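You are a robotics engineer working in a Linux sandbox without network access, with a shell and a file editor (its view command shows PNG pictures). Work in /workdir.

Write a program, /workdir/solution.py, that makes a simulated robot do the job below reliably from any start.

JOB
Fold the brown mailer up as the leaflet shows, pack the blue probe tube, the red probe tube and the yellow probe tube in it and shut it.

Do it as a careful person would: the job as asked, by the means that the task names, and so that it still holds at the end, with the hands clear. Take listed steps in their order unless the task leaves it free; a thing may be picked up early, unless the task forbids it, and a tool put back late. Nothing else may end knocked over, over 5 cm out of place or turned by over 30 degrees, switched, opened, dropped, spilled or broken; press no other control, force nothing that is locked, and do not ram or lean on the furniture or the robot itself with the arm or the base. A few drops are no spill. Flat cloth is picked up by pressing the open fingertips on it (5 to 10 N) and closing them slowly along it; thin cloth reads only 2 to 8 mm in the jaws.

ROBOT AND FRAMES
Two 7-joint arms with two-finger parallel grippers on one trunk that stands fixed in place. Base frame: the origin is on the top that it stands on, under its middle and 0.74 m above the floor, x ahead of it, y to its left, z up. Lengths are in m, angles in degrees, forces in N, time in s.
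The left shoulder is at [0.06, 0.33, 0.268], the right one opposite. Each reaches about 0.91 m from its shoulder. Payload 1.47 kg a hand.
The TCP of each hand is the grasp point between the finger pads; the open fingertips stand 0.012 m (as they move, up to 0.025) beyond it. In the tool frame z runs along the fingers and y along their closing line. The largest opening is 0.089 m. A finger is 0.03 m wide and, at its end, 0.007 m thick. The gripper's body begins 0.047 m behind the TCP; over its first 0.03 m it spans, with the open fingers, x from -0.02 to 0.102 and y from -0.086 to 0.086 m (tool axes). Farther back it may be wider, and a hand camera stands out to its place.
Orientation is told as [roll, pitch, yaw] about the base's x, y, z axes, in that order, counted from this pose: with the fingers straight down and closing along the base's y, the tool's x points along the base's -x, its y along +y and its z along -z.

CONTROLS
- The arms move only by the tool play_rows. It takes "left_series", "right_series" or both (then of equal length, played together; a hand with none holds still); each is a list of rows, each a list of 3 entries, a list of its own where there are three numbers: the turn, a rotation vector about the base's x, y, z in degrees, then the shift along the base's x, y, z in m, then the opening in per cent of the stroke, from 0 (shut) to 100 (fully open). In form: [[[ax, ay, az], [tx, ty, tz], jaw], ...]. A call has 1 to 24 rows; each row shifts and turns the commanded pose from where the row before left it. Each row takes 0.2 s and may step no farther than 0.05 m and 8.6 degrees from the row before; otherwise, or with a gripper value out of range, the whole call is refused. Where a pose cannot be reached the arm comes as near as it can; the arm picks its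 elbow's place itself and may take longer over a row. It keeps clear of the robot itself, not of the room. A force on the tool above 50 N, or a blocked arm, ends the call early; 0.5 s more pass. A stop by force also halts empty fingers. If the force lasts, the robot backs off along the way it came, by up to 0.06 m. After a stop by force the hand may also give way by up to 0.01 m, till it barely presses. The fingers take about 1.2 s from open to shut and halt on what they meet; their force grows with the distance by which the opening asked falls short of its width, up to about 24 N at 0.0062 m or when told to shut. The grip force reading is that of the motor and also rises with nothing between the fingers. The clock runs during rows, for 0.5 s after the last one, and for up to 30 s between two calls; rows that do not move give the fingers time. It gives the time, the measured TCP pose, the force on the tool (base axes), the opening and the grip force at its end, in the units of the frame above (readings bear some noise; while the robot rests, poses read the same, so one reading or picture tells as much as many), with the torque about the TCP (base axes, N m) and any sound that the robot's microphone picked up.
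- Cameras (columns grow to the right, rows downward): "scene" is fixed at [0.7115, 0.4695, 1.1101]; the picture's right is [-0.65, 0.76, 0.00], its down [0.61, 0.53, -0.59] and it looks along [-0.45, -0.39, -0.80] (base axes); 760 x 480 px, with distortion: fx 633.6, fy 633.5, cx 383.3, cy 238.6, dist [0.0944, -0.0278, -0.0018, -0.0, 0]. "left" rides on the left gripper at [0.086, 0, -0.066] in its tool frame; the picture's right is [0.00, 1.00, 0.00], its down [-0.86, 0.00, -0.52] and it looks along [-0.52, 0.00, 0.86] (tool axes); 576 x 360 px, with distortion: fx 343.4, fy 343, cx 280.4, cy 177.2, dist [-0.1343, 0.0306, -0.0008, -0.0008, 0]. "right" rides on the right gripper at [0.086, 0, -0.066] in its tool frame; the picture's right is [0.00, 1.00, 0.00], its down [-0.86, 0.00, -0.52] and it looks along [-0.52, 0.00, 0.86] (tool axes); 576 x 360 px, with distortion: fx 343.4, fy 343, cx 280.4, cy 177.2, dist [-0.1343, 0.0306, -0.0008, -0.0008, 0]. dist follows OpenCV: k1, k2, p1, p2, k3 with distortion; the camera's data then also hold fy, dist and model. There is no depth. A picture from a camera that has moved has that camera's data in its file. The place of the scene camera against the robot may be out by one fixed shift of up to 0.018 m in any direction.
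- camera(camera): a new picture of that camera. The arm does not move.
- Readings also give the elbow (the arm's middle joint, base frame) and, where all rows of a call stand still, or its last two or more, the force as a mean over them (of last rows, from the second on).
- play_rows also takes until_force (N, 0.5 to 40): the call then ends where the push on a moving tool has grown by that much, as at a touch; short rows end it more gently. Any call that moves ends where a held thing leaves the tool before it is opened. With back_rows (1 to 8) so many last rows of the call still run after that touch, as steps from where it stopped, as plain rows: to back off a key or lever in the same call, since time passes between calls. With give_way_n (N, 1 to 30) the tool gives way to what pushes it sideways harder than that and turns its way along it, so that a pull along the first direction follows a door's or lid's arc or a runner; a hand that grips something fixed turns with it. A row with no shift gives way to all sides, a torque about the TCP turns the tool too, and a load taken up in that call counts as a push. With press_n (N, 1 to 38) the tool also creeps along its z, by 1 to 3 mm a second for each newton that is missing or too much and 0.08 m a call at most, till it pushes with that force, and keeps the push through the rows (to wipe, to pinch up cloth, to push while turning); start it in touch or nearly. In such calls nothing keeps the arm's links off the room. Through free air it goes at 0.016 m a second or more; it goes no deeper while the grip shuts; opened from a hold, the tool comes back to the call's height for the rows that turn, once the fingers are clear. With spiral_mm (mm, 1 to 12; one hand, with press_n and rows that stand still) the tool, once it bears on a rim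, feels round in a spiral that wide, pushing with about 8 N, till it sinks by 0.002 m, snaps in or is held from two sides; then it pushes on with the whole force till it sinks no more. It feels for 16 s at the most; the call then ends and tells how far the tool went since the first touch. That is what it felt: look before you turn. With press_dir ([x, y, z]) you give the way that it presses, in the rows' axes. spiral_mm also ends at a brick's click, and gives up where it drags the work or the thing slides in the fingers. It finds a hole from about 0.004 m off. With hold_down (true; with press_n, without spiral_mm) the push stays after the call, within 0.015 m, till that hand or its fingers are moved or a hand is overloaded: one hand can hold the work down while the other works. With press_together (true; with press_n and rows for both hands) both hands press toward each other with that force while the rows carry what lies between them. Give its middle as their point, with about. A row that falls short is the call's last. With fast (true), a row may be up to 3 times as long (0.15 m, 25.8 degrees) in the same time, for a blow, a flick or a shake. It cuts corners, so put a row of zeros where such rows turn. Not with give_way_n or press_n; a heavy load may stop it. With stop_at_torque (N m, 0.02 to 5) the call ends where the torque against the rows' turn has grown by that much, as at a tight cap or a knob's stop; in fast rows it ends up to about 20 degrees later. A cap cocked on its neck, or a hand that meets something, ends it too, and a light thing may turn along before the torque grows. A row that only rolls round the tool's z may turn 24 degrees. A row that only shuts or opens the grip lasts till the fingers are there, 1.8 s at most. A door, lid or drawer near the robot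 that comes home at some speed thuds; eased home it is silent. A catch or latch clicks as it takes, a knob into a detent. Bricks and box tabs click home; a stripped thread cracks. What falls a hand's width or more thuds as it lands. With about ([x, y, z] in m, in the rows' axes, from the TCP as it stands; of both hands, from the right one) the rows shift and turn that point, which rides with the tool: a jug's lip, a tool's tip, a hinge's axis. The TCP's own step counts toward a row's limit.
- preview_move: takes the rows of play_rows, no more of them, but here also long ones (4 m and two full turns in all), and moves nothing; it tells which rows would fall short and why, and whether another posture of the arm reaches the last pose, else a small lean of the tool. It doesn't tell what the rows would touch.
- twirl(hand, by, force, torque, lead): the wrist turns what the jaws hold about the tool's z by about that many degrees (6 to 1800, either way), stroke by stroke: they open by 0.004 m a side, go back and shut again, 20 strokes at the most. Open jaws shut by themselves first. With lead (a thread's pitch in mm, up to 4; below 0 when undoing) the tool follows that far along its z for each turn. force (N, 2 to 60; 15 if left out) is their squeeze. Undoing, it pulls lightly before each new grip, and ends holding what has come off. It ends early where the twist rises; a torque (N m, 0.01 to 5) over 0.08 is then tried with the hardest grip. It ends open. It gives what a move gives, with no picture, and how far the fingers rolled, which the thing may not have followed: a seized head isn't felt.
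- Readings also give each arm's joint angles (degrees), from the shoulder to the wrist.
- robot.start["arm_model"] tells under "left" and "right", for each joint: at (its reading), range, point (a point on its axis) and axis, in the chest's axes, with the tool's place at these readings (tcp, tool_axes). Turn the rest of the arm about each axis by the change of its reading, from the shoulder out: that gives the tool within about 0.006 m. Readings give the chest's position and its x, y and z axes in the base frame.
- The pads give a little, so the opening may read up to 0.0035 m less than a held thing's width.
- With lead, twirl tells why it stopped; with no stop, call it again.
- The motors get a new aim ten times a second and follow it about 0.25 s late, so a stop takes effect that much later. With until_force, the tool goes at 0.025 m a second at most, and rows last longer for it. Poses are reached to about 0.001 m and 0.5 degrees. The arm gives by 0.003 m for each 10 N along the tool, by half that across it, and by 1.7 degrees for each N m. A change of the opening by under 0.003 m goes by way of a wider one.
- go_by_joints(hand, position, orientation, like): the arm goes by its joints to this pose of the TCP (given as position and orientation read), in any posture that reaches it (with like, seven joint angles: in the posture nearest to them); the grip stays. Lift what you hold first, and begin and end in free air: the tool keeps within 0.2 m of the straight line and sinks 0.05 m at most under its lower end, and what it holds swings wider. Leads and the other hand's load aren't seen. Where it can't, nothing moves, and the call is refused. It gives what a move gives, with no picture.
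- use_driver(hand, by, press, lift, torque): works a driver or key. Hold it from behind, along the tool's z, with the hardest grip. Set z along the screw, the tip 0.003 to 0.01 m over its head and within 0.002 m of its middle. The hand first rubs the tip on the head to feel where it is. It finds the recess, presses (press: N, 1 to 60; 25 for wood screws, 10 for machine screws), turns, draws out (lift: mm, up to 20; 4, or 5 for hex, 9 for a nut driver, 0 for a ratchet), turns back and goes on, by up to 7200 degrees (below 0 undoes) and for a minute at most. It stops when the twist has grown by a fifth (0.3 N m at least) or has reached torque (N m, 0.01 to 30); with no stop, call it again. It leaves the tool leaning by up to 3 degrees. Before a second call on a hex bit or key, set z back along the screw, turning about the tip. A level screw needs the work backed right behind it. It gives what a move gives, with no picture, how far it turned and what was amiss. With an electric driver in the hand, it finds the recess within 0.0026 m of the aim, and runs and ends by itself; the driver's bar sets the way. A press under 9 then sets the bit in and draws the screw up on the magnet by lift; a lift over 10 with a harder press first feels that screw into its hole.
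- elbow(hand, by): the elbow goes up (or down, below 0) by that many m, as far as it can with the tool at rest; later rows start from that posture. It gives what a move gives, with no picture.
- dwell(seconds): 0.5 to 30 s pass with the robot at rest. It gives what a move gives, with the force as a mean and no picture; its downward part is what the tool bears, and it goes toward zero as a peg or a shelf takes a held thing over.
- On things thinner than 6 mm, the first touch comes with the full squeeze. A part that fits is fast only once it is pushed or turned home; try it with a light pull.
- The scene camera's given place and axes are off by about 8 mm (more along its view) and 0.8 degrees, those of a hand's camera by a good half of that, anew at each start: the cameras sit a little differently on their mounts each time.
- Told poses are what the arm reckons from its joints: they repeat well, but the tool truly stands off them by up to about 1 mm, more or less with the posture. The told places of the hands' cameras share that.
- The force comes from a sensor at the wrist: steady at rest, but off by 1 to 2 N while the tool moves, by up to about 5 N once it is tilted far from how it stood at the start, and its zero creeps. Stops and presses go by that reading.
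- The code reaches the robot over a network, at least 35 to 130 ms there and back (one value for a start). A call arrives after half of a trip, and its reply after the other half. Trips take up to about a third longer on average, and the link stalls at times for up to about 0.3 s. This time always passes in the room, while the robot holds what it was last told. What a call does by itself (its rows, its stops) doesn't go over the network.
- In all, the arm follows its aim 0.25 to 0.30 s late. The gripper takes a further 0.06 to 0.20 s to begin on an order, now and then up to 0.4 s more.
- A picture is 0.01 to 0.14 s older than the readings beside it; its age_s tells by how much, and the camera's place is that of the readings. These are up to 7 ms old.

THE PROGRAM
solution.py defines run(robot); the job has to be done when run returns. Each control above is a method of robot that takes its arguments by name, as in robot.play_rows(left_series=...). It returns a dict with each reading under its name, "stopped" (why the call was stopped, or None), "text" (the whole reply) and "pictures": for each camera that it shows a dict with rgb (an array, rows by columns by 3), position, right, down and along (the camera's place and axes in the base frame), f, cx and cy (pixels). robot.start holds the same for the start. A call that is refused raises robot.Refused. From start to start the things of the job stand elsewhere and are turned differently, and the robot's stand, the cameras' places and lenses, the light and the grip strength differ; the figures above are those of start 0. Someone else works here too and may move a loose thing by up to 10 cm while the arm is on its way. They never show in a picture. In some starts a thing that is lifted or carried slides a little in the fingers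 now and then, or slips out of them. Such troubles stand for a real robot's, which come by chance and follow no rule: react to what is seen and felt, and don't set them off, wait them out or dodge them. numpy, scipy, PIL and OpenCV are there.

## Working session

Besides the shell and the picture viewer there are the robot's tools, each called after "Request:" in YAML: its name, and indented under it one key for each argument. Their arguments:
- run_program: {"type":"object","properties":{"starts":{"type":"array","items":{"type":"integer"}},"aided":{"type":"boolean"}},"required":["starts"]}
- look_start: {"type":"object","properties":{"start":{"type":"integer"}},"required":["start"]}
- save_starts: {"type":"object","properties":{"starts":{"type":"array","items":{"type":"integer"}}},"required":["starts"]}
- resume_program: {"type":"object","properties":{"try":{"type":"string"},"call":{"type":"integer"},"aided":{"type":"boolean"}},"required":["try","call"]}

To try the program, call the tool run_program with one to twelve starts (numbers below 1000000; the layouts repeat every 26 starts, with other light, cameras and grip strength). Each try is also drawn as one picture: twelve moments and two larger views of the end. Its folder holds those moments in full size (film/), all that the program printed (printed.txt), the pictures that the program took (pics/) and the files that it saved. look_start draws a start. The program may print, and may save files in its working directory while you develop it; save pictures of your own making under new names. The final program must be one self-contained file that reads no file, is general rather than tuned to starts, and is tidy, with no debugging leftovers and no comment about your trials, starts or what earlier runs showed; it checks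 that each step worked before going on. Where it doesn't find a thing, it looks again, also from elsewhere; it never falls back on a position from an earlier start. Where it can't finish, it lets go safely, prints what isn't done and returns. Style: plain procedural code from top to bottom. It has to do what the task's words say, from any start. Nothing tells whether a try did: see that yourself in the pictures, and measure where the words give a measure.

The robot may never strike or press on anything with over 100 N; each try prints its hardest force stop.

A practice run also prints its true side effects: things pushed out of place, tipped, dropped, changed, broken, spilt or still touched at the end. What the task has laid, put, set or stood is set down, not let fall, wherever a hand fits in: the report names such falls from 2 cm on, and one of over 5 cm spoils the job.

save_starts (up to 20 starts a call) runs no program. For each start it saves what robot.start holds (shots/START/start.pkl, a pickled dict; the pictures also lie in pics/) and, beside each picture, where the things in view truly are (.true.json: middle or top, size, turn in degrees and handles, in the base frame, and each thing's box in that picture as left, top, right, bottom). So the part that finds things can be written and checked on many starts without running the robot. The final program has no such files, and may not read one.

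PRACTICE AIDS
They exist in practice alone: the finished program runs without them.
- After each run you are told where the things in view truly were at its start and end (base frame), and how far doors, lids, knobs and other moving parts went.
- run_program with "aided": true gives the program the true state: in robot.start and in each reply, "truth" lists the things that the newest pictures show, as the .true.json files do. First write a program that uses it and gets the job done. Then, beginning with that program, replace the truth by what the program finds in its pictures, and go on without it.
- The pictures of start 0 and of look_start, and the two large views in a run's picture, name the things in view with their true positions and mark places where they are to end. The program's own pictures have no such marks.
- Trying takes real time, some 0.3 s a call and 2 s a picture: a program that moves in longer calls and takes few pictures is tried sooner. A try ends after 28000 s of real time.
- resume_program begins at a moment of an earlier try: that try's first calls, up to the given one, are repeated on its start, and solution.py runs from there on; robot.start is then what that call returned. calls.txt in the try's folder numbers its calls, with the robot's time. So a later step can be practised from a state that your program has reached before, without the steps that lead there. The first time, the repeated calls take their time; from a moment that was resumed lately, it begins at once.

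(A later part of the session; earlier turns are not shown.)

View /workdir/v/m0.jpg

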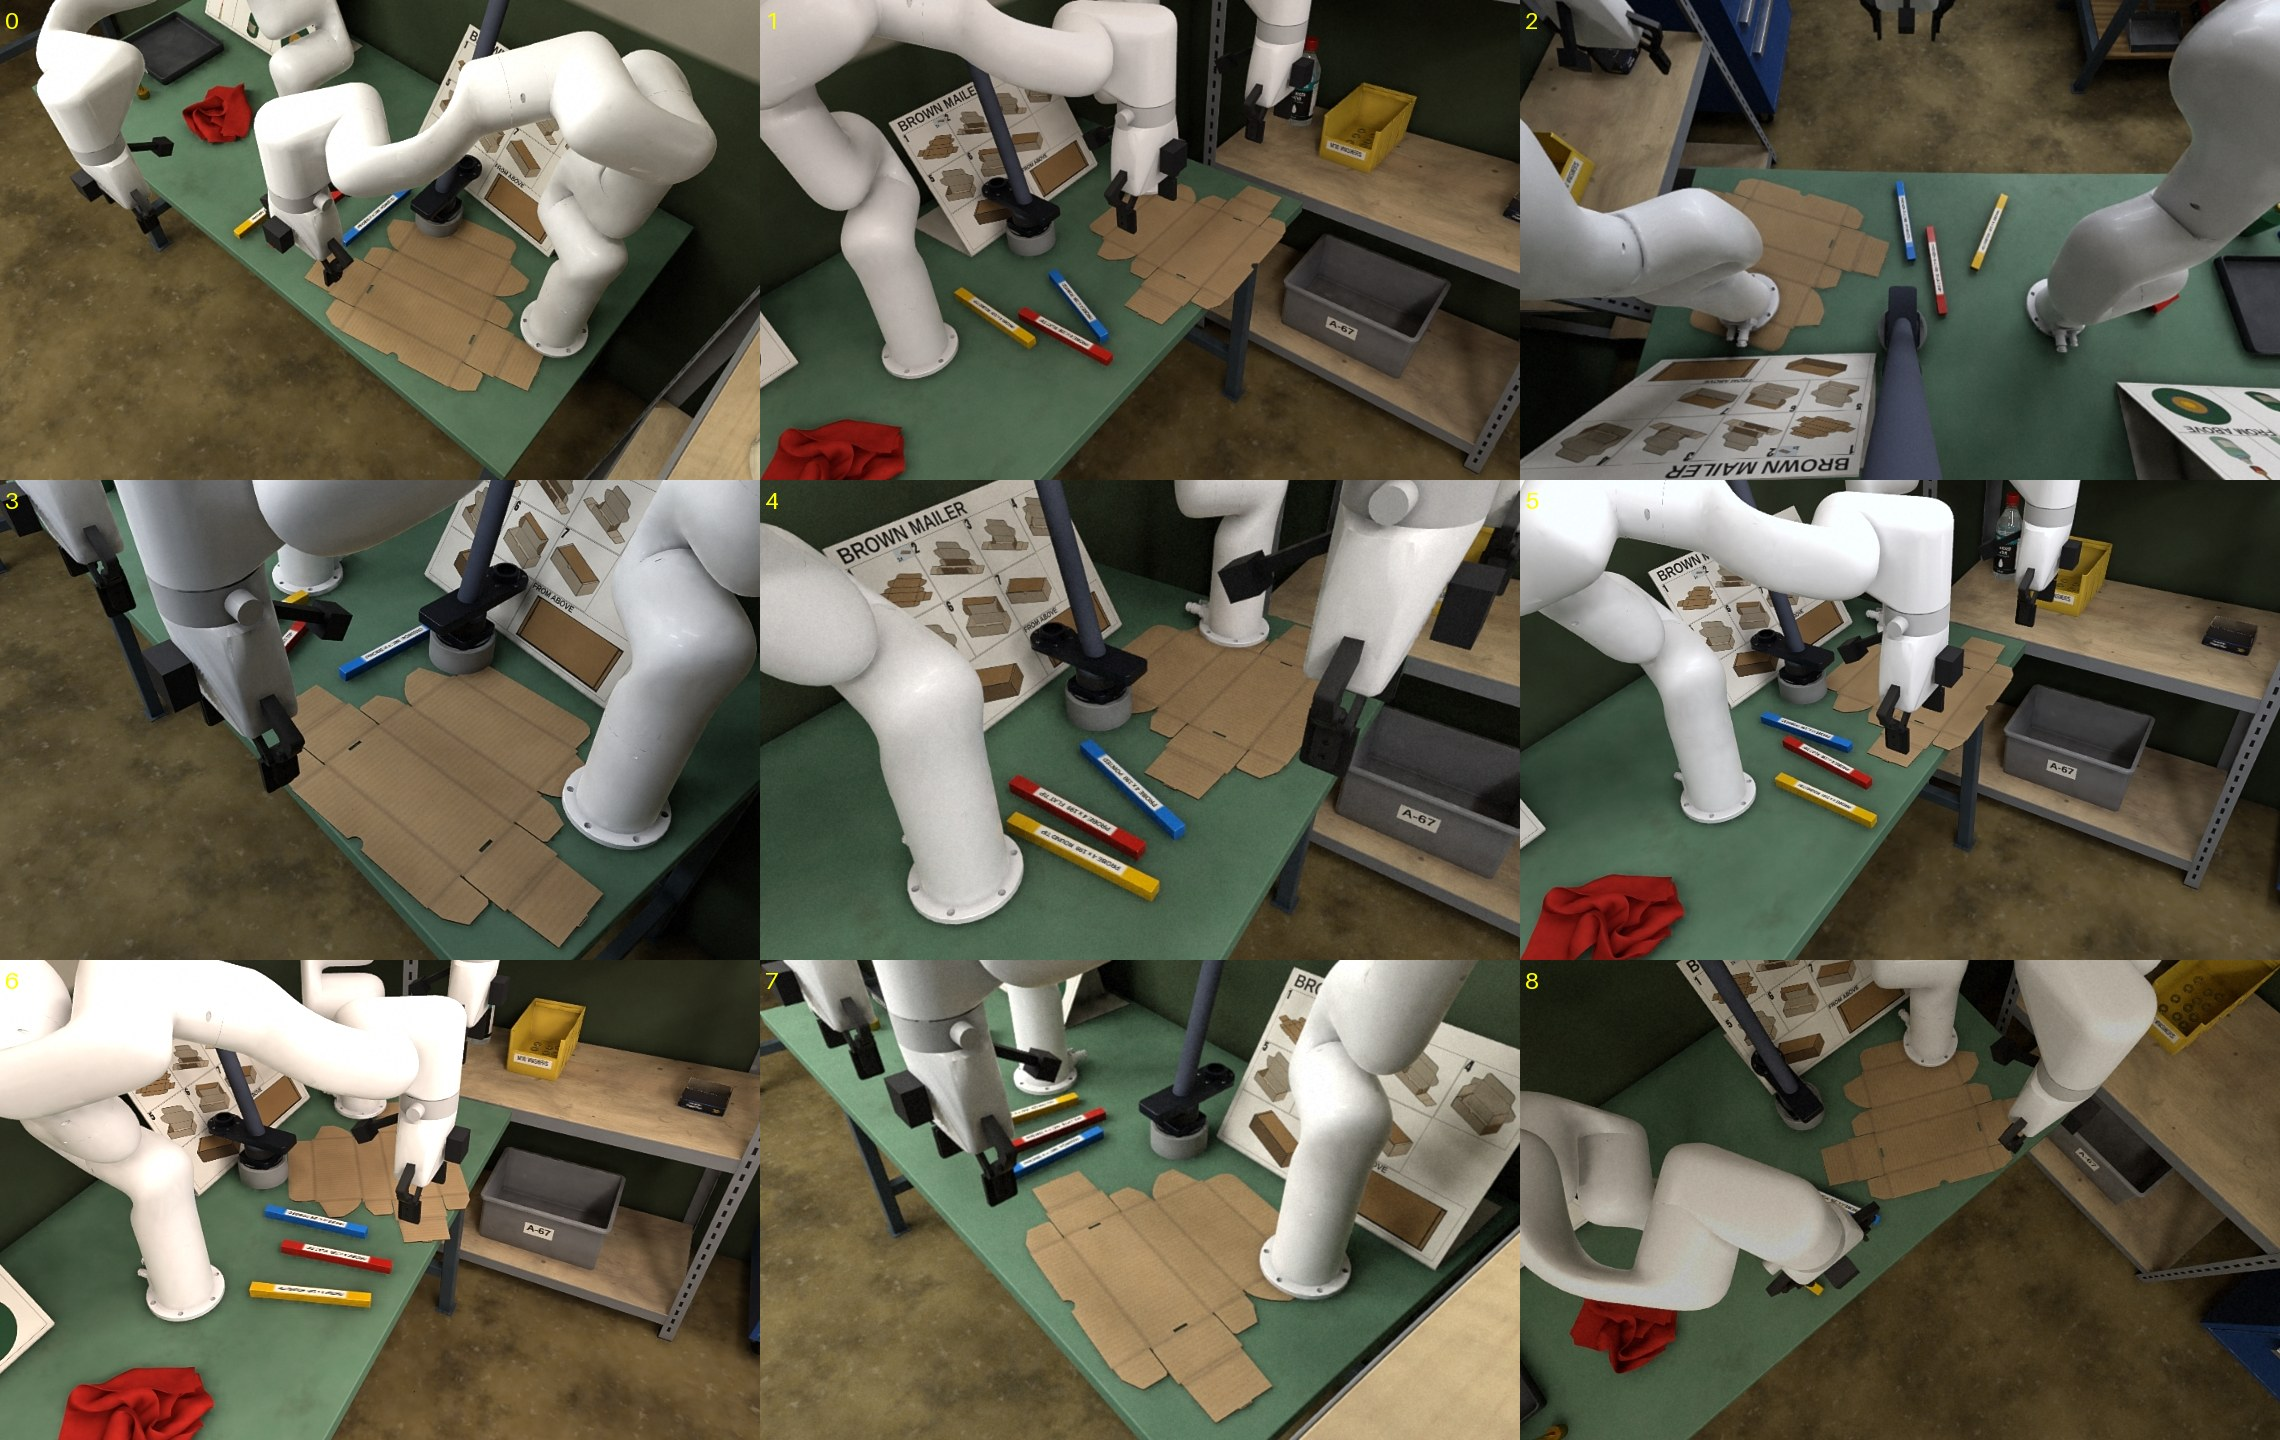

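View /workdir/v/m1.jpg

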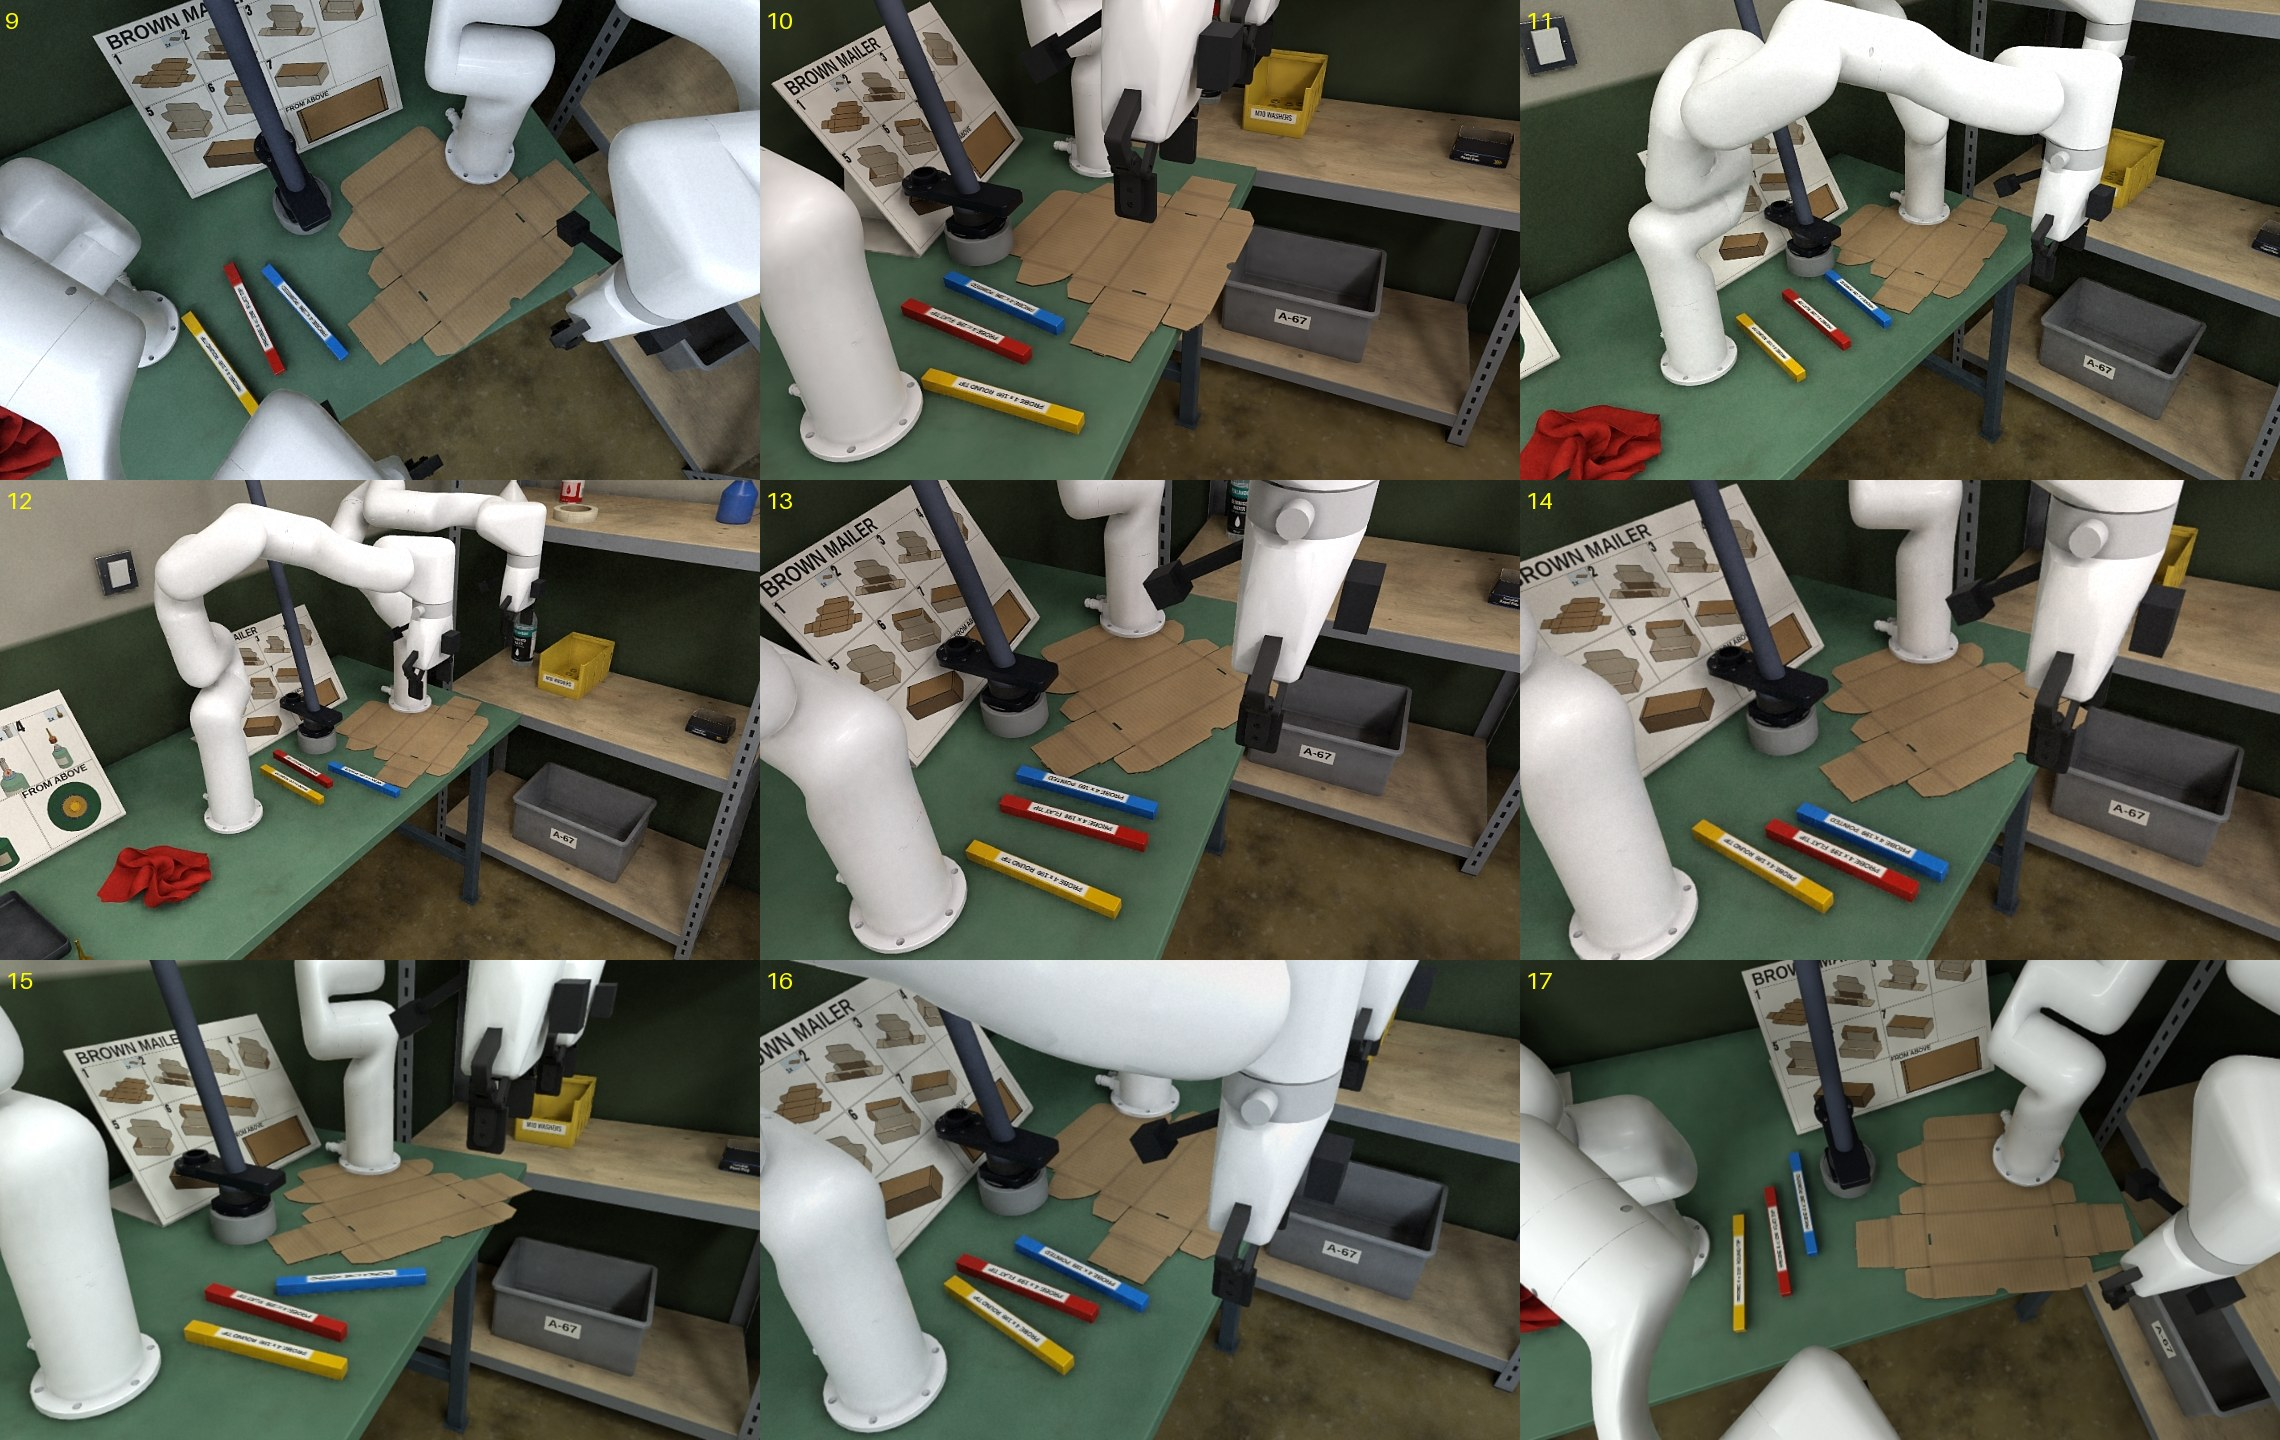

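View /workdir/v/m2.jpg

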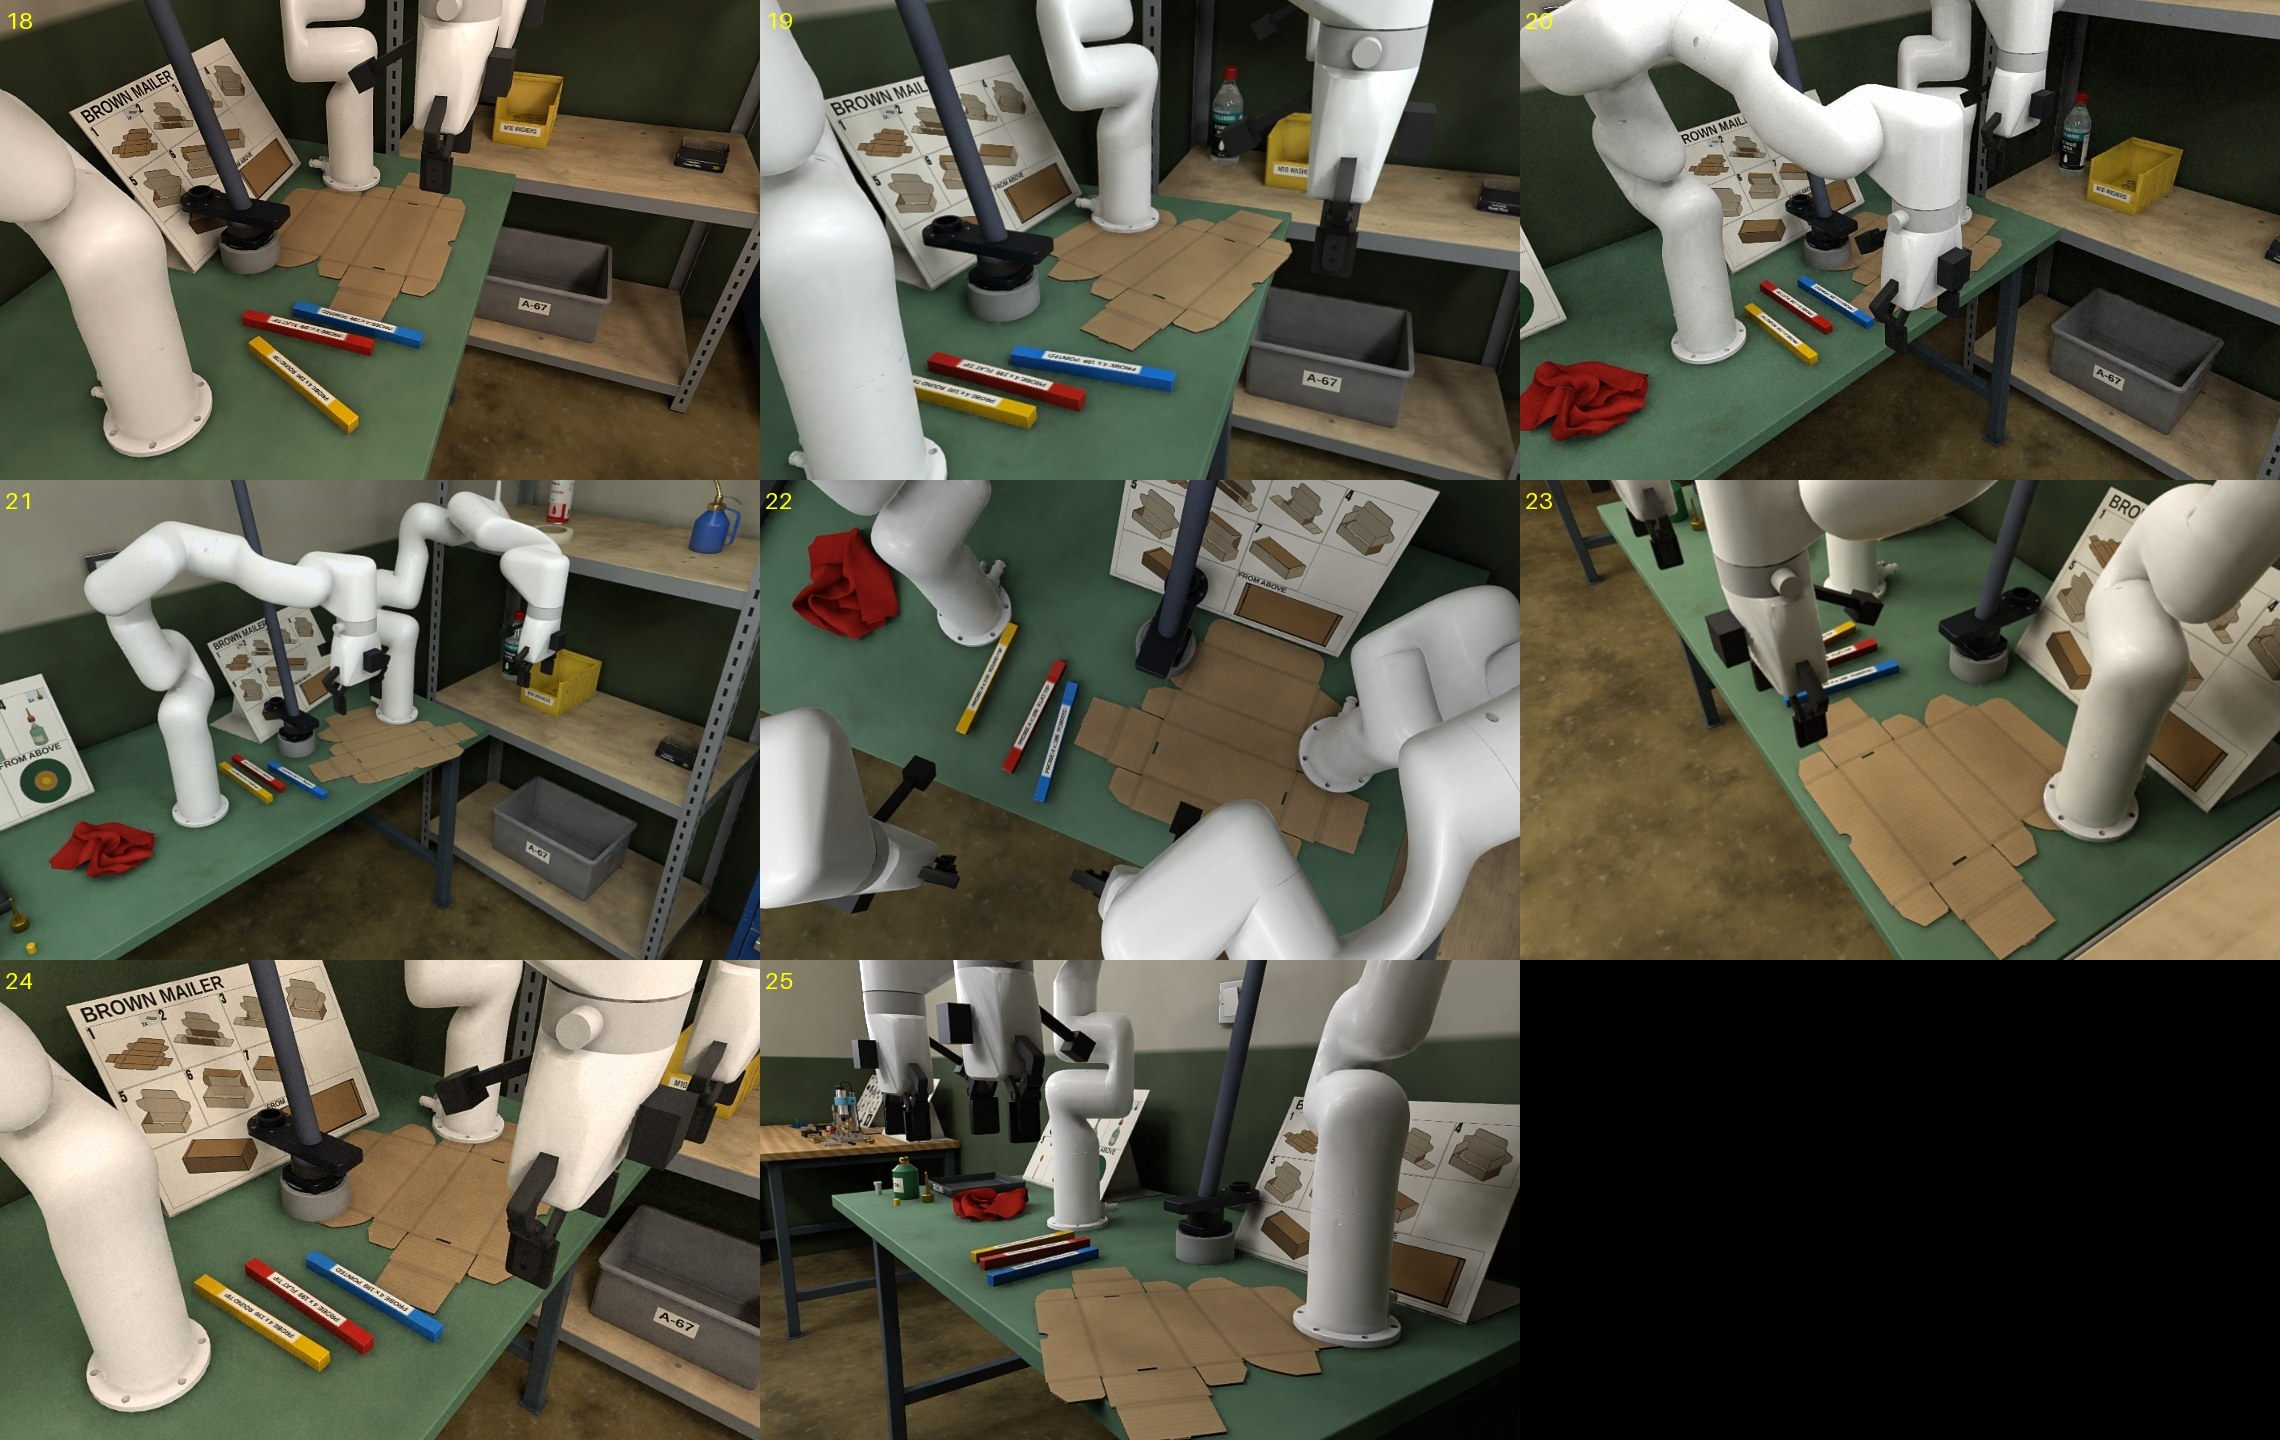

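```bash
cd /workdir; python3 -c "
import pickle,numpy as np
for s in range(26):
    d=pickle.load(open(f'shots/{s}/start.pkl','rb'))
    print(s,d['left_position'],d['left_orientation'],d['left_joint angles'],d['right_position'],d['right_orientation'],d['right_joint angles'],d['pictures']['scene']['position'],d['pictures']['scene']['f'],d['pictures']['left']['f'],d['chest position'])
"
cat > solution.py <<'EOF'
import numpy as np
def run(robot):
    print(robot.start.keys())
    print([m for m in dir(robot) if not m.startswith('_')])
    def go(h,p,o):
        try:
            r=robot.go_by_joints(hand=h,position=p,orientation=o)
            print(r['text'])
        except robot.Refused as e:
            print('refused',e)
    go('left',[0.30,0.16,0.35],[0,0,180])
    r=robot.camera(camera='left'); print(r['text'])
    go('left',[0.15,0.16,0.30],[0,-30,180])
    robot.camera(camera='left')
    go('left',[0.02,0.16,0.22],[0,-30,180])
    robot.camera(camera='left')
    robot.camera(camera='scene')
    go('left',[0.25,0.16,0.30],[0,30,180])
    robot.camera(camera='left')
    r=robot.play_rows(left_series=[[[0,0,0],[0,0,0.01],0]])
    print(r)
EOF
```

```text
0 [0.3895, 0.0393, 0.3258] [0.0, 0.0, 0.0] [32.5, -7.9, 8.3, 109.3, 1.1, 78.4, -139.6] [0.4823, -0.3103, 0.2319] [0.0, 0.0, 0.0] [82.0, -30.7, -68.8, 124.3, -30.3, 70.5, -152.7] [0.7115 0.4695 1.1101] 633.6 343.4 [0.0, -0.0001, 0.268]
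1 [0.4122, 0.2101, 0.3244] [0.0, 0.0, 0.0] [37.6, -21.7, -15.4, 121.8, -5.7, 79.3, -155.8] [0.381, -0.0904, 0.3129] [0.0, 0.0, 0.0] [46.0, -15.5, -8.1, 118.8, -2.2, 76.5, -141.3] [ 0.8311 -0.6766  0.8744] 633.6 343.4 [0.0002, -0.0001, 0.2679]
2 [0.4269, 0.4775, 0.2778] [-0.1, 0.1, 0.1] [-27.8, -15.8, 5.2, 125.0, 1.6, 70.9, 156.8] [0.4907, 0.0017, 0.3129] [0.0, -0.2, -0.2] [19.9, 13.6, 20.8, 87.0, -5.0, 80.2, -138.9] [-0.0924  0.0015  0.7566] 344.9 343.4 [0.0, 0.0001, 0.2682]
3 [0.4357, 0.156, 0.2478] [0.0, 0.0, 0.0] [39.3, -11.6, -13.5, 125.7, -3.0, 65.7, -152.7] [0.4354, -0.1562, 0.2421] [0.0, -0.1, 0.0] [83.5, -19.4, -53.1, 126.0, -16.9, 66.9, -141.2] [0.5802 0.5105 0.6818] 633.6 343.4 [-0.0002, -0.0001, 0.268]
4 [0.439, 0.1471, 0.2944] [0.0, 0.0, 0.0] [40.2, -11.5, -13.1, 117.9, -2.7, 73.3, -151.9] [0.4067, -0.2218, 0.3172] [0.1, -0.1, -0.1] [77.9, -36.1, -45.2, 123.3, -24.8, 84.4, -138.6] [ 0.4756 -0.5965  0.6139] 622.7 343.4 [0.0001, -0.0002, 0.2681]
5 [0.4531, 0.0918, 0.2757] [0.0, 0.1, -0.1] [28.6, -3.3, 2.6, 112.8, 0.2, 70.7, -149.0] [0.4295, -0.2952, 0.2854] [0.0, 0.0, 0.0] [65.5, -34.1, -47.7, 126.9, -25.0, 78.7, -151.6] [ 0.7297 -0.8665  0.812 ] 633.6 343.4 [0.0001, 0.0, 0.2679]
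6 [0.3677, 0.1349, 0.317] [0.0, 0.0, 0.0] [61.3, -24.7, -23.4, 124.1, -9.7, 79.0, -138.3] [0.422, -0.1892, 0.2427] [0.0, 0.0, 0.0] [81.5, -28.1, -52.2, 130.1, -23.4, 69.7, -138.7] [ 0.6611 -0.8557  0.8374] 633.6 343.4 [0.0004, 0.0001, 0.268]
7 [0.4366, 0.1531, 0.2788] [0.0, 0.0, 0.0] [39.8, -12.2, -13.4, 121.1, -3.0, 70.8, -152.3] [0.4377, -0.1494, 0.2754] [-0.1, 0.0, -0.1] [83.3, -18.9, -51.0, 120.6, -15.4, 72.3, -141.3] [0.6193 0.6371 0.7074] 633.6 343.4 [0.0001, -0.0, 0.268]
8 [0.4076, 0.2191, 0.3218] [0.0, 0.0, 0.0] [37.1, -23.3, -15.8, 123.3, -6.3, 79.2, -156.3] [0.3679, -0.1341, 0.3293] [0.0, 0.0, 0.0] [61.6, -24.5, -23.3, 121.9, -9.6, 80.9, -138.2] [ 0.4859 -0.0968  0.9893] 459.9 343.4 [-0.0001, -0.0, 0.268]
9 [0.4078, 0.2194, 0.2807] [0.0, 0.0, 0.0] [37.3, -23.1, -16.8, 129.8, -6.8, 72.5, -156.1] [0.4492, -0.1109, 0.246] [0.0, 0.0, 0.0] [27.8, -5.0, 1.5, 119.5, 0.2, 65.4, -150.7] [ 0.3997 -0.0605  0.9529] 570.3 343.4 [-0.0001, -0.0, 0.2678]
10 [0.3878, 0.055, 0.3348] [-0.2, -0.1, 0.0] [35.5, -10.1, 4.0, 110.3, 0.8, 79.7, -140.7] [0.387, -0.2538, 0.3416] [0.0, -0.1, -0.1] [74.8, -42.3, -41.4, 122.9, -26.5, 91.2, -138.9] [ 0.5345 -0.6762  0.6034] 630.2 343.4 [-0.0, -0.0002, 0.268]
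11 [0.4147, 0.3878, 0.3169] [0.0, 0.0, 0.0] [-36.5, -25.5, 21.9, 124.9, 9.4, 79.1, 161.7] [0.5629, -0.0409, 0.2744] [0.0, 0.0, 0.1] [5.9, 23.3, 31.0, 82.2, -12.1, 77.8, -142.7] [ 0.8553 -0.7754  0.7781] 633.6 343.4 [-0.0, 0.0, 0.2681]
12 [0.3692, 0.3407, 0.312] [0.0, -0.1, 0.2] [-51.3, -43.3, 34.3, 132.2, 22.9, 86.0, 153.7] [0.3879, -0.055, 0.3186] [0.0, 0.0, 0.0] [36.0, -10.1, 3.6, 112.9, 0.6, 77.1, -140.6] [ 1.0168 -0.9995  0.9029] 633.6 343.4 [-0.0001, 0.0, 0.268]
13 [0.3836, 0.0825, 0.3157] [0.0, -0.1, 0.0] [42.0, -14.1, -4.1, 117.2, -1.0, 76.8, -141.6] [0.4149, -0.205, 0.3217] [0.0, 0.0, -0.1] [80.0, -32.4, -46.4, 120.4, -23.0, 83.7, -138.8] [ 0.4663 -0.6044  0.6476] 602.7 343.4 [-0.0001, -0.0001, 0.2679]
14 [0.373, 0.1183, 0.3298] [0.0, 0.0, -0.1] [60.9, -21.4, -22.0, 119.8, -8.0, 80.4, -138.4] [0.4395, -0.1438, 0.2813] [0.0, 0.0, 0.0] [83.4, -17.7, -50.8, 119.0, -14.3, 72.9, -141.7] [ 0.532  -0.5734  0.6001] 633.6 343.4 [0.0001, -0.0001, 0.2679]
15 [0.4308, 0.1684, 0.259] [0.0, 0.0, -0.1] [39.0, -14.1, -14.1, 126.1, -3.7, 67.6, -153.5] [0.4397, -0.1441, 0.2964] [0.0, 0.0, 0.0] [83.4, -18.1, -50.2, 116.9, -14.3, 75.4, -141.7] [ 0.5608 -0.6426  0.4773] 577.8 343.4 [0.0, 0.0, 0.268]
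16 [0.4244, 0.1841, 0.232] [0.0, 0.0, 0.0] [38.0, -15.3, -15.0, 131.6, -4.4, 63.3, -154.5] [0.4157, -0.2038, 0.2459] [0.0, -0.1, 0.0] [79.9, -31.8, -51.2, 131.4, -25.6, 71.6, -138.1] [ 0.4943 -0.5828  0.6235] 633.6 343.4 [0.0, -0.0, 0.268]
17 [0.4006, 0.2843, 0.3004] [0.0, -0.1, 0.0] [56.4, -35.3, -37.3, 129.4, -20.8, 80.6, -151.9] [0.5274, -0.0731, 0.2715] [0.0, 0.0, -0.1] [1.2, 12.6, 30.9, 96.2, -6.7, 73.0, -146.4] [ 0.5156 -0.052   0.9785] 571.0 343.4 [-0.0001, -0.0001, 0.2681]
18 [0.3651, 0.1405, 0.3126] [0.0, 0.0, 0.0] [61.4, -25.9, -23.8, 125.6, -10.3, 78.6, -138.2] [0.3653, -0.143, 0.3212] [0.0, 0.0, -0.1] [61.9, -26.3, -24.1, 124.4, -10.6, 80.1, -138.1] [ 0.4736 -0.6791  0.6006] 560.7 343.4 [0.0001, -0.0, 0.268]
19 [0.393, 0.2445, 0.2828] [-0.1, 0.0, 0.1] [35.9, -27.8, -17.8, 132.9, -8.5, 73.9, -157.5] [0.4428, -0.1354, 0.2443] [0.0, 0.0, 0.0] [52.0, -9.0, -23.7, 123.1, -4.0, 65.2, -149.8] [ 0.4505 -0.6611  0.4996] 622.4 343.4 [-0.0001, -0.0001, 0.2679]
20 [0.3794, 0.0962, 0.3156] [0.2, -0.1, -0.2] [43.8, -16.3, -6.5, 119.2, -2.0, 77.1, -142.2] [0.5079, -0.272, 0.2409] [0.0, -0.1, 0.0] [87.0, -16.1, -73.6, 118.7, -16.9, 66.9, -159.2] [ 0.9153 -0.7597  0.7455] 633.6 343.4 [0.0, 0.0, 0.2681]
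21 [0.4983, 0.341, 0.2764] [0.0, 0.0, 0.0] [74.7, -22.6, -66.3, 116.3, -21.4, 74.3, -163.8] [0.3744, -0.1138, 0.3349] [0.0, 0.0, 0.0] [47.7, -19.3, -11.0, 118.4, -3.7, 80.5, -142.1] [ 1.2081 -0.8806  0.9504] 633.6 343.4 [-0.0, 0.0, 0.2679]
22 [0.3728, 0.1194, 0.2972] [0.0, 0.0, 0.0] [59.8, -21.5, -21.9, 125.2, -8.1, 75.0, -138.6] [0.4311, -0.1676, 0.2473] [0.0, 0.0, 0.0] [83.0, -22.7, -52.6, 126.7, -19.2, 68.6, -140.2] [0.3203 0.0846 1.0002] 600.9 343.4 [-0.0, 0.0, 0.2679]
23 [0.4194, 0.1955, 0.2724] [0.0, 0.0, 0.0] [38.2, -18.8, -15.6, 127.9, -5.3, 70.3, -154.8] [0.4344, -0.1612, 0.2915] [0.0, -0.1, -0.1] [86.3, -23.9, -52.5, 119.7, -19.4, 76.1, -138.8] [0.5612 0.65   0.7025] 627.3 343.4 [0.0, -0.0001, 0.2681]
24 [0.4437, 0.1324, 0.245] [0.0, 0.0, 0.0] [40.1, -8.0, -12.2, 122.7, -1.9, 65.1, -151.2] [0.4265, -0.1801, 0.2766] [0.0, 0.0, 0.0] [81.9, -26.6, -50.2, 124.3, -20.9, 74.6, -139.3] [ 0.5413 -0.5429  0.5769] 633.6 343.4 [-0.0001, 0.0001, 0.268]
25 [0.4321, 0.1657, 0.2611] [0.0, 0.0, 0.0] [39.1, -13.6, -14.0, 125.3, -3.5, 68.0, -153.2] [0.4443, -0.1295, 0.236] [0.0, 0.0, 0.0] [41.2, -7.2, -13.1, 123.4, -1.8, 63.7, -150.9] [0.6996 0.7689 0.3237] 633.6 343.4 [0.0001, -0.0, 0.2681]
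```

Request:
run_program:
  starts: [5]
  aided: true

```text
start 5: the program ran to its end; ended at 11 s after 10 calls; force stops 0; side effects: none; picture: runs/003_start5/film.png
truly, at the start (base frame, m): brown mailer middle [0.27, 0.134, 0.002], turned 90.0 degrees; blue probe tube middle [0.093, -0.12, 0.009], turned -179.0 degrees; red probe tube middle [0.178, -0.173, 0.009], turned 173.0 degrees; yellow probe tube middle [0.231, -0.255, 0.009], turned 178.0 degrees; brown mailer front wall middle [0.348, 0.133, 0.002], turned to -0.0 degrees (shut 90.0, open 0.0); brown mailer left front ear middle [0.347, -0.004, 0.002], turned to -0.0 degrees (shut 90.0, open 0.0); brown mailer right front ear middle [0.347, 0.271, 0.002], turned to -0.0 degrees (shut 90.0, open 0.0); brown mailer left outer wall middle [0.27, -0.015, 0.002], turned to -0.0 degrees (shut 90.0, open 0.0); brown mailer left wall top middle [0.27, -0.048, 0.002], turned to 0.0 degrees (shut 90.0, open 0.0); brown mailer left inner wall middle [0.27, -0.08, 0.002], turned to 0.0 degrees (shut 90.0, open 0.0); brown mailer right outer wall middle [0.27, 0.283, 0.002], turned to -0.0 degrees (shut 90.0, open 0.0); brown mailer back wall middle [0.191, 0.134, 0.002], turned to -0.0 degrees (shut 90.0, open 0.0); brown mailer left back ear middle [0.193, -0.004, 0.002], turned to 0.0 degrees (shut 90.0, open 0.0); brown mailer right wall top middle [0.27, 0.315, 0.002], turned to 0.0 degrees (shut 90.0, open 0.0); brown mailer right inner wall middle [0.27, 0.347, 0.002], turned to 0.0 degrees (shut 90.0, open 0.0); brown mailer lid middle [0.115, 0.134, 0.002], turned to -0.0 degrees (shut 90.0, open 0.0)
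truly, at the end (base frame, m): brown mailer middle [0.27, 0.134, 0.002], turned 90.0 degrees; blue probe tube middle [0.093, -0.12, 0.009], turned -179.0 degrees; brown mailer inside top [0.266, 0.134, 0.003], turned 90.0 degrees; red probe tube middle [0.178, -0.173, 0.009], turned 173.0 degrees; yellow probe tube middle [0.231, -0.255, 0.009], turned 178.0 degrees; brown mailer back wall middle [0.191, 0.134, 0.002], turned to -0.0 degrees (shut 90.0, open 0.0); brown mailer front wall middle [0.348, 0.133, 0.002], turned to -0.0 degrees (shut 90.0, open 0.0); brown mailer right outer wall middle [0.27, 0.283, 0.002], turned to -0.0 degrees (shut 90.0, open 0.0); brown mailer right back ear middle [0.193, 0.271, 0.002], turned to 0.0 degrees (shut 90.0, open 0.0); brown mailer lid middle [0.115, 0.134, 0.002], turned to -0.0 degrees (shut 90.0, open 0.0); brown mailer right front ear middle [0.347, 0.271, 0.002], turned to -0.0 degrees (shut 90.0, open 0.0); brown mailer right wall top middle [0.27, 0.315, 0.002], turned to 0.0 degrees (shut 90.0, open 0.0); brown mailer right lid wing middle [0.115, 0.263, 0.002], turned to 0.0 degrees (shut 90.0, open 0.0); brown mailer left back ear middle [0.193, -0.004, 0.002], turned to 0.0 degrees (shut 90.0, open 0.0); brown mailer left outer wall middle [0.27, -0.015, 0.002], turned to -0.0 degrees (shut 90.0, open 0.0); brown mailer right inner wall middle [0.27, 0.347, 0.002], turned to 0.0 degrees (shut 90.0, open 0.0)
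truly, parts that move: brown mailer front wall turns from 90 (shut) to 0 (open) degrees: -0 at the start, -0 to -0 on the way, -0 at the end; brown mailer left front ear turns from 90 (shut) to 0 (open) degrees: -0 at the start, -0 to -0 on the way, -0 at the end; brown mailer right front ear turns from 90 (shut) to 0 (open) degrees: -0 at the start, -0 to -0 on the way, -0 at the end; brown mailer left outer wall turns from 90 (shut) to 0 (open) degrees: -0 at the start, -0 to -0 on the way, -0 at the end; brown mailer left wall top turns from 90 (shut) to 0 (open) degrees: 0 at the start, 0 to 0 on the way, 0 at the end; brown mailer left inner wall turns from 90 (shut) to 0 (open) degrees: 0 at the start, 0 to 0 on the way, 0 at the end; brown mailer right outer wall turns from 90 (shut) to 0 (open) degrees: -0 at the start, -0 to -0 on the way, -0 at the end; brown mailer back wall turns from 90 (shut) to 0 (open) degrees: -0 at the start, -0 to -0 on the way, -0 at the end
 [0.178, -0.173, 0.009], 'size': [0.204, 0.018, 0.018], 'yaw': 173.0, 'tilt': 0, 'foot_top_z': [0.0, 0.018]}, {'name': 'yellow probe tube', 'centre': [0.231, -0.255, 0.009], 'size': [0.204, 0.018, 0.018], 'yaw': 178.0, 'tilt': 0, 'foot_top_z': [0.0, 0.018]}, {'name': 'brown mailer back wall', 'centre': [0.191, 0.134, 0.002], 'moves': 'turns', 'axis': [0.0, 1.0, 0.0], 'pivot': [0.221, 0.134, 0.002], 'now': -0.0, 'shut_open': [90.0, 0.0]}, {'name': 'brown mailer front wall', 'centre': [0.348, 0.133, 0.002], 'moves': 'turns', 'axis': [0.0, -1.0, 0.0], 'pivot': [0.319, 0.134, 0.002], 'now': -0.0, 'shut_open': [90.0, 0.0]}, {'name': 'brown mailer right outer wall', 'centre': [0.27, 0.283, 0.002], 'moves': 'turns', 'axis': [1.0, 0.0, 0.0], 'pivot': [0.27, 0.253, 0.002], 'now': -0.0, 'shut_open': [90.0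, 0.0]}, {'name': 'brown mailer right back ear', 'centre': [0.193, 0.271, 0.002], 'handles': [[0.197, 0.287, 0.002]], 'moves': 'turns', 'axis': [1.0, 0.0, 0.0], 'pivot': [0.191, 0.25, 0.002], 'now': 0.0, 'shut_open': [90.0, 0.0]}, {'name': 'brown mailer lid', 'centre': [0.115, 0.134, 0.002], 'moves': 'turns', 'axis': [0.0, 1.0, 0.0], 'pivot': [0.162, 0.134, 0.002], 'now': -0.0, 'shut_open': [90.0, 0.0]}, {'name': 'brown mailer right front ear', 'centre': [0.347, 0.271, 0.002], 'handles': [[0.344, 0.286, 0.002]], 'moves': 'turns', 'axis': [1.0, 0.0, 0.0], 'pivot': [0.349, 0.249, 0.002], 'now': -0.0, 'shut_open': [90.0, 0.0]}, {'name': 'brown mailer right wall top', 'centre': [0.27, 0.315, 0.002], 'moves': 'turns', 'axis': [1.0, 0.0, 0.0], 'pivot': [0.27, 0.312, 0.002], 'now': 0.0, 'shut_open': [90.0, 0.0]}, {'name': 'brown mailer right lid wing', 'centre': [0.115, 0.263, 0.002], 'handles': [[0.106, 0.284, 0.002]], 'moves': 'turns', 'axis': [1.0, 0.0, 0.0], 'pivot': [0.116, 0.242, 0.002], 'now': 0.0, 'shut_open': [90.0, 0.0]}, {'name': 'brown mailer left back ear', 'centre': [0.193, -0.004, 0.002], 'handles': [[0.197, -0.019, 0.002]], 'moves': 'turns', 'axis': [-1.0, 0.0, 0.0], 'pivot': [0.191, 0.018, 0.002], 'now': 0.0, 'shut_open': [90.0, 0.0]}, {'name': 'brown mailer left outer wall', 'centre': [0.27, -0.015, 0.002], 'moves': 'turns', 'axis': [-1.0, 0.0, 0.0], 'pivot': [0.27, 0.014, 0.002], 'now': -0.0, 'shut_open': [90.0, 0.0]}, {'name': 'brown mailer right inner wall', 'centre': [0.27, 0.347, 0.002], 'handles': [[0.27, 0.369, 0.002]], 'moves': 'turns', 'axis': [1.0, 0.0, 0.0], 'pivot': [0.27, 0.319, 0.002], 'now': 0.0, 'shut_open': [90.0, 0.0]}], 'pictures': {}}
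```

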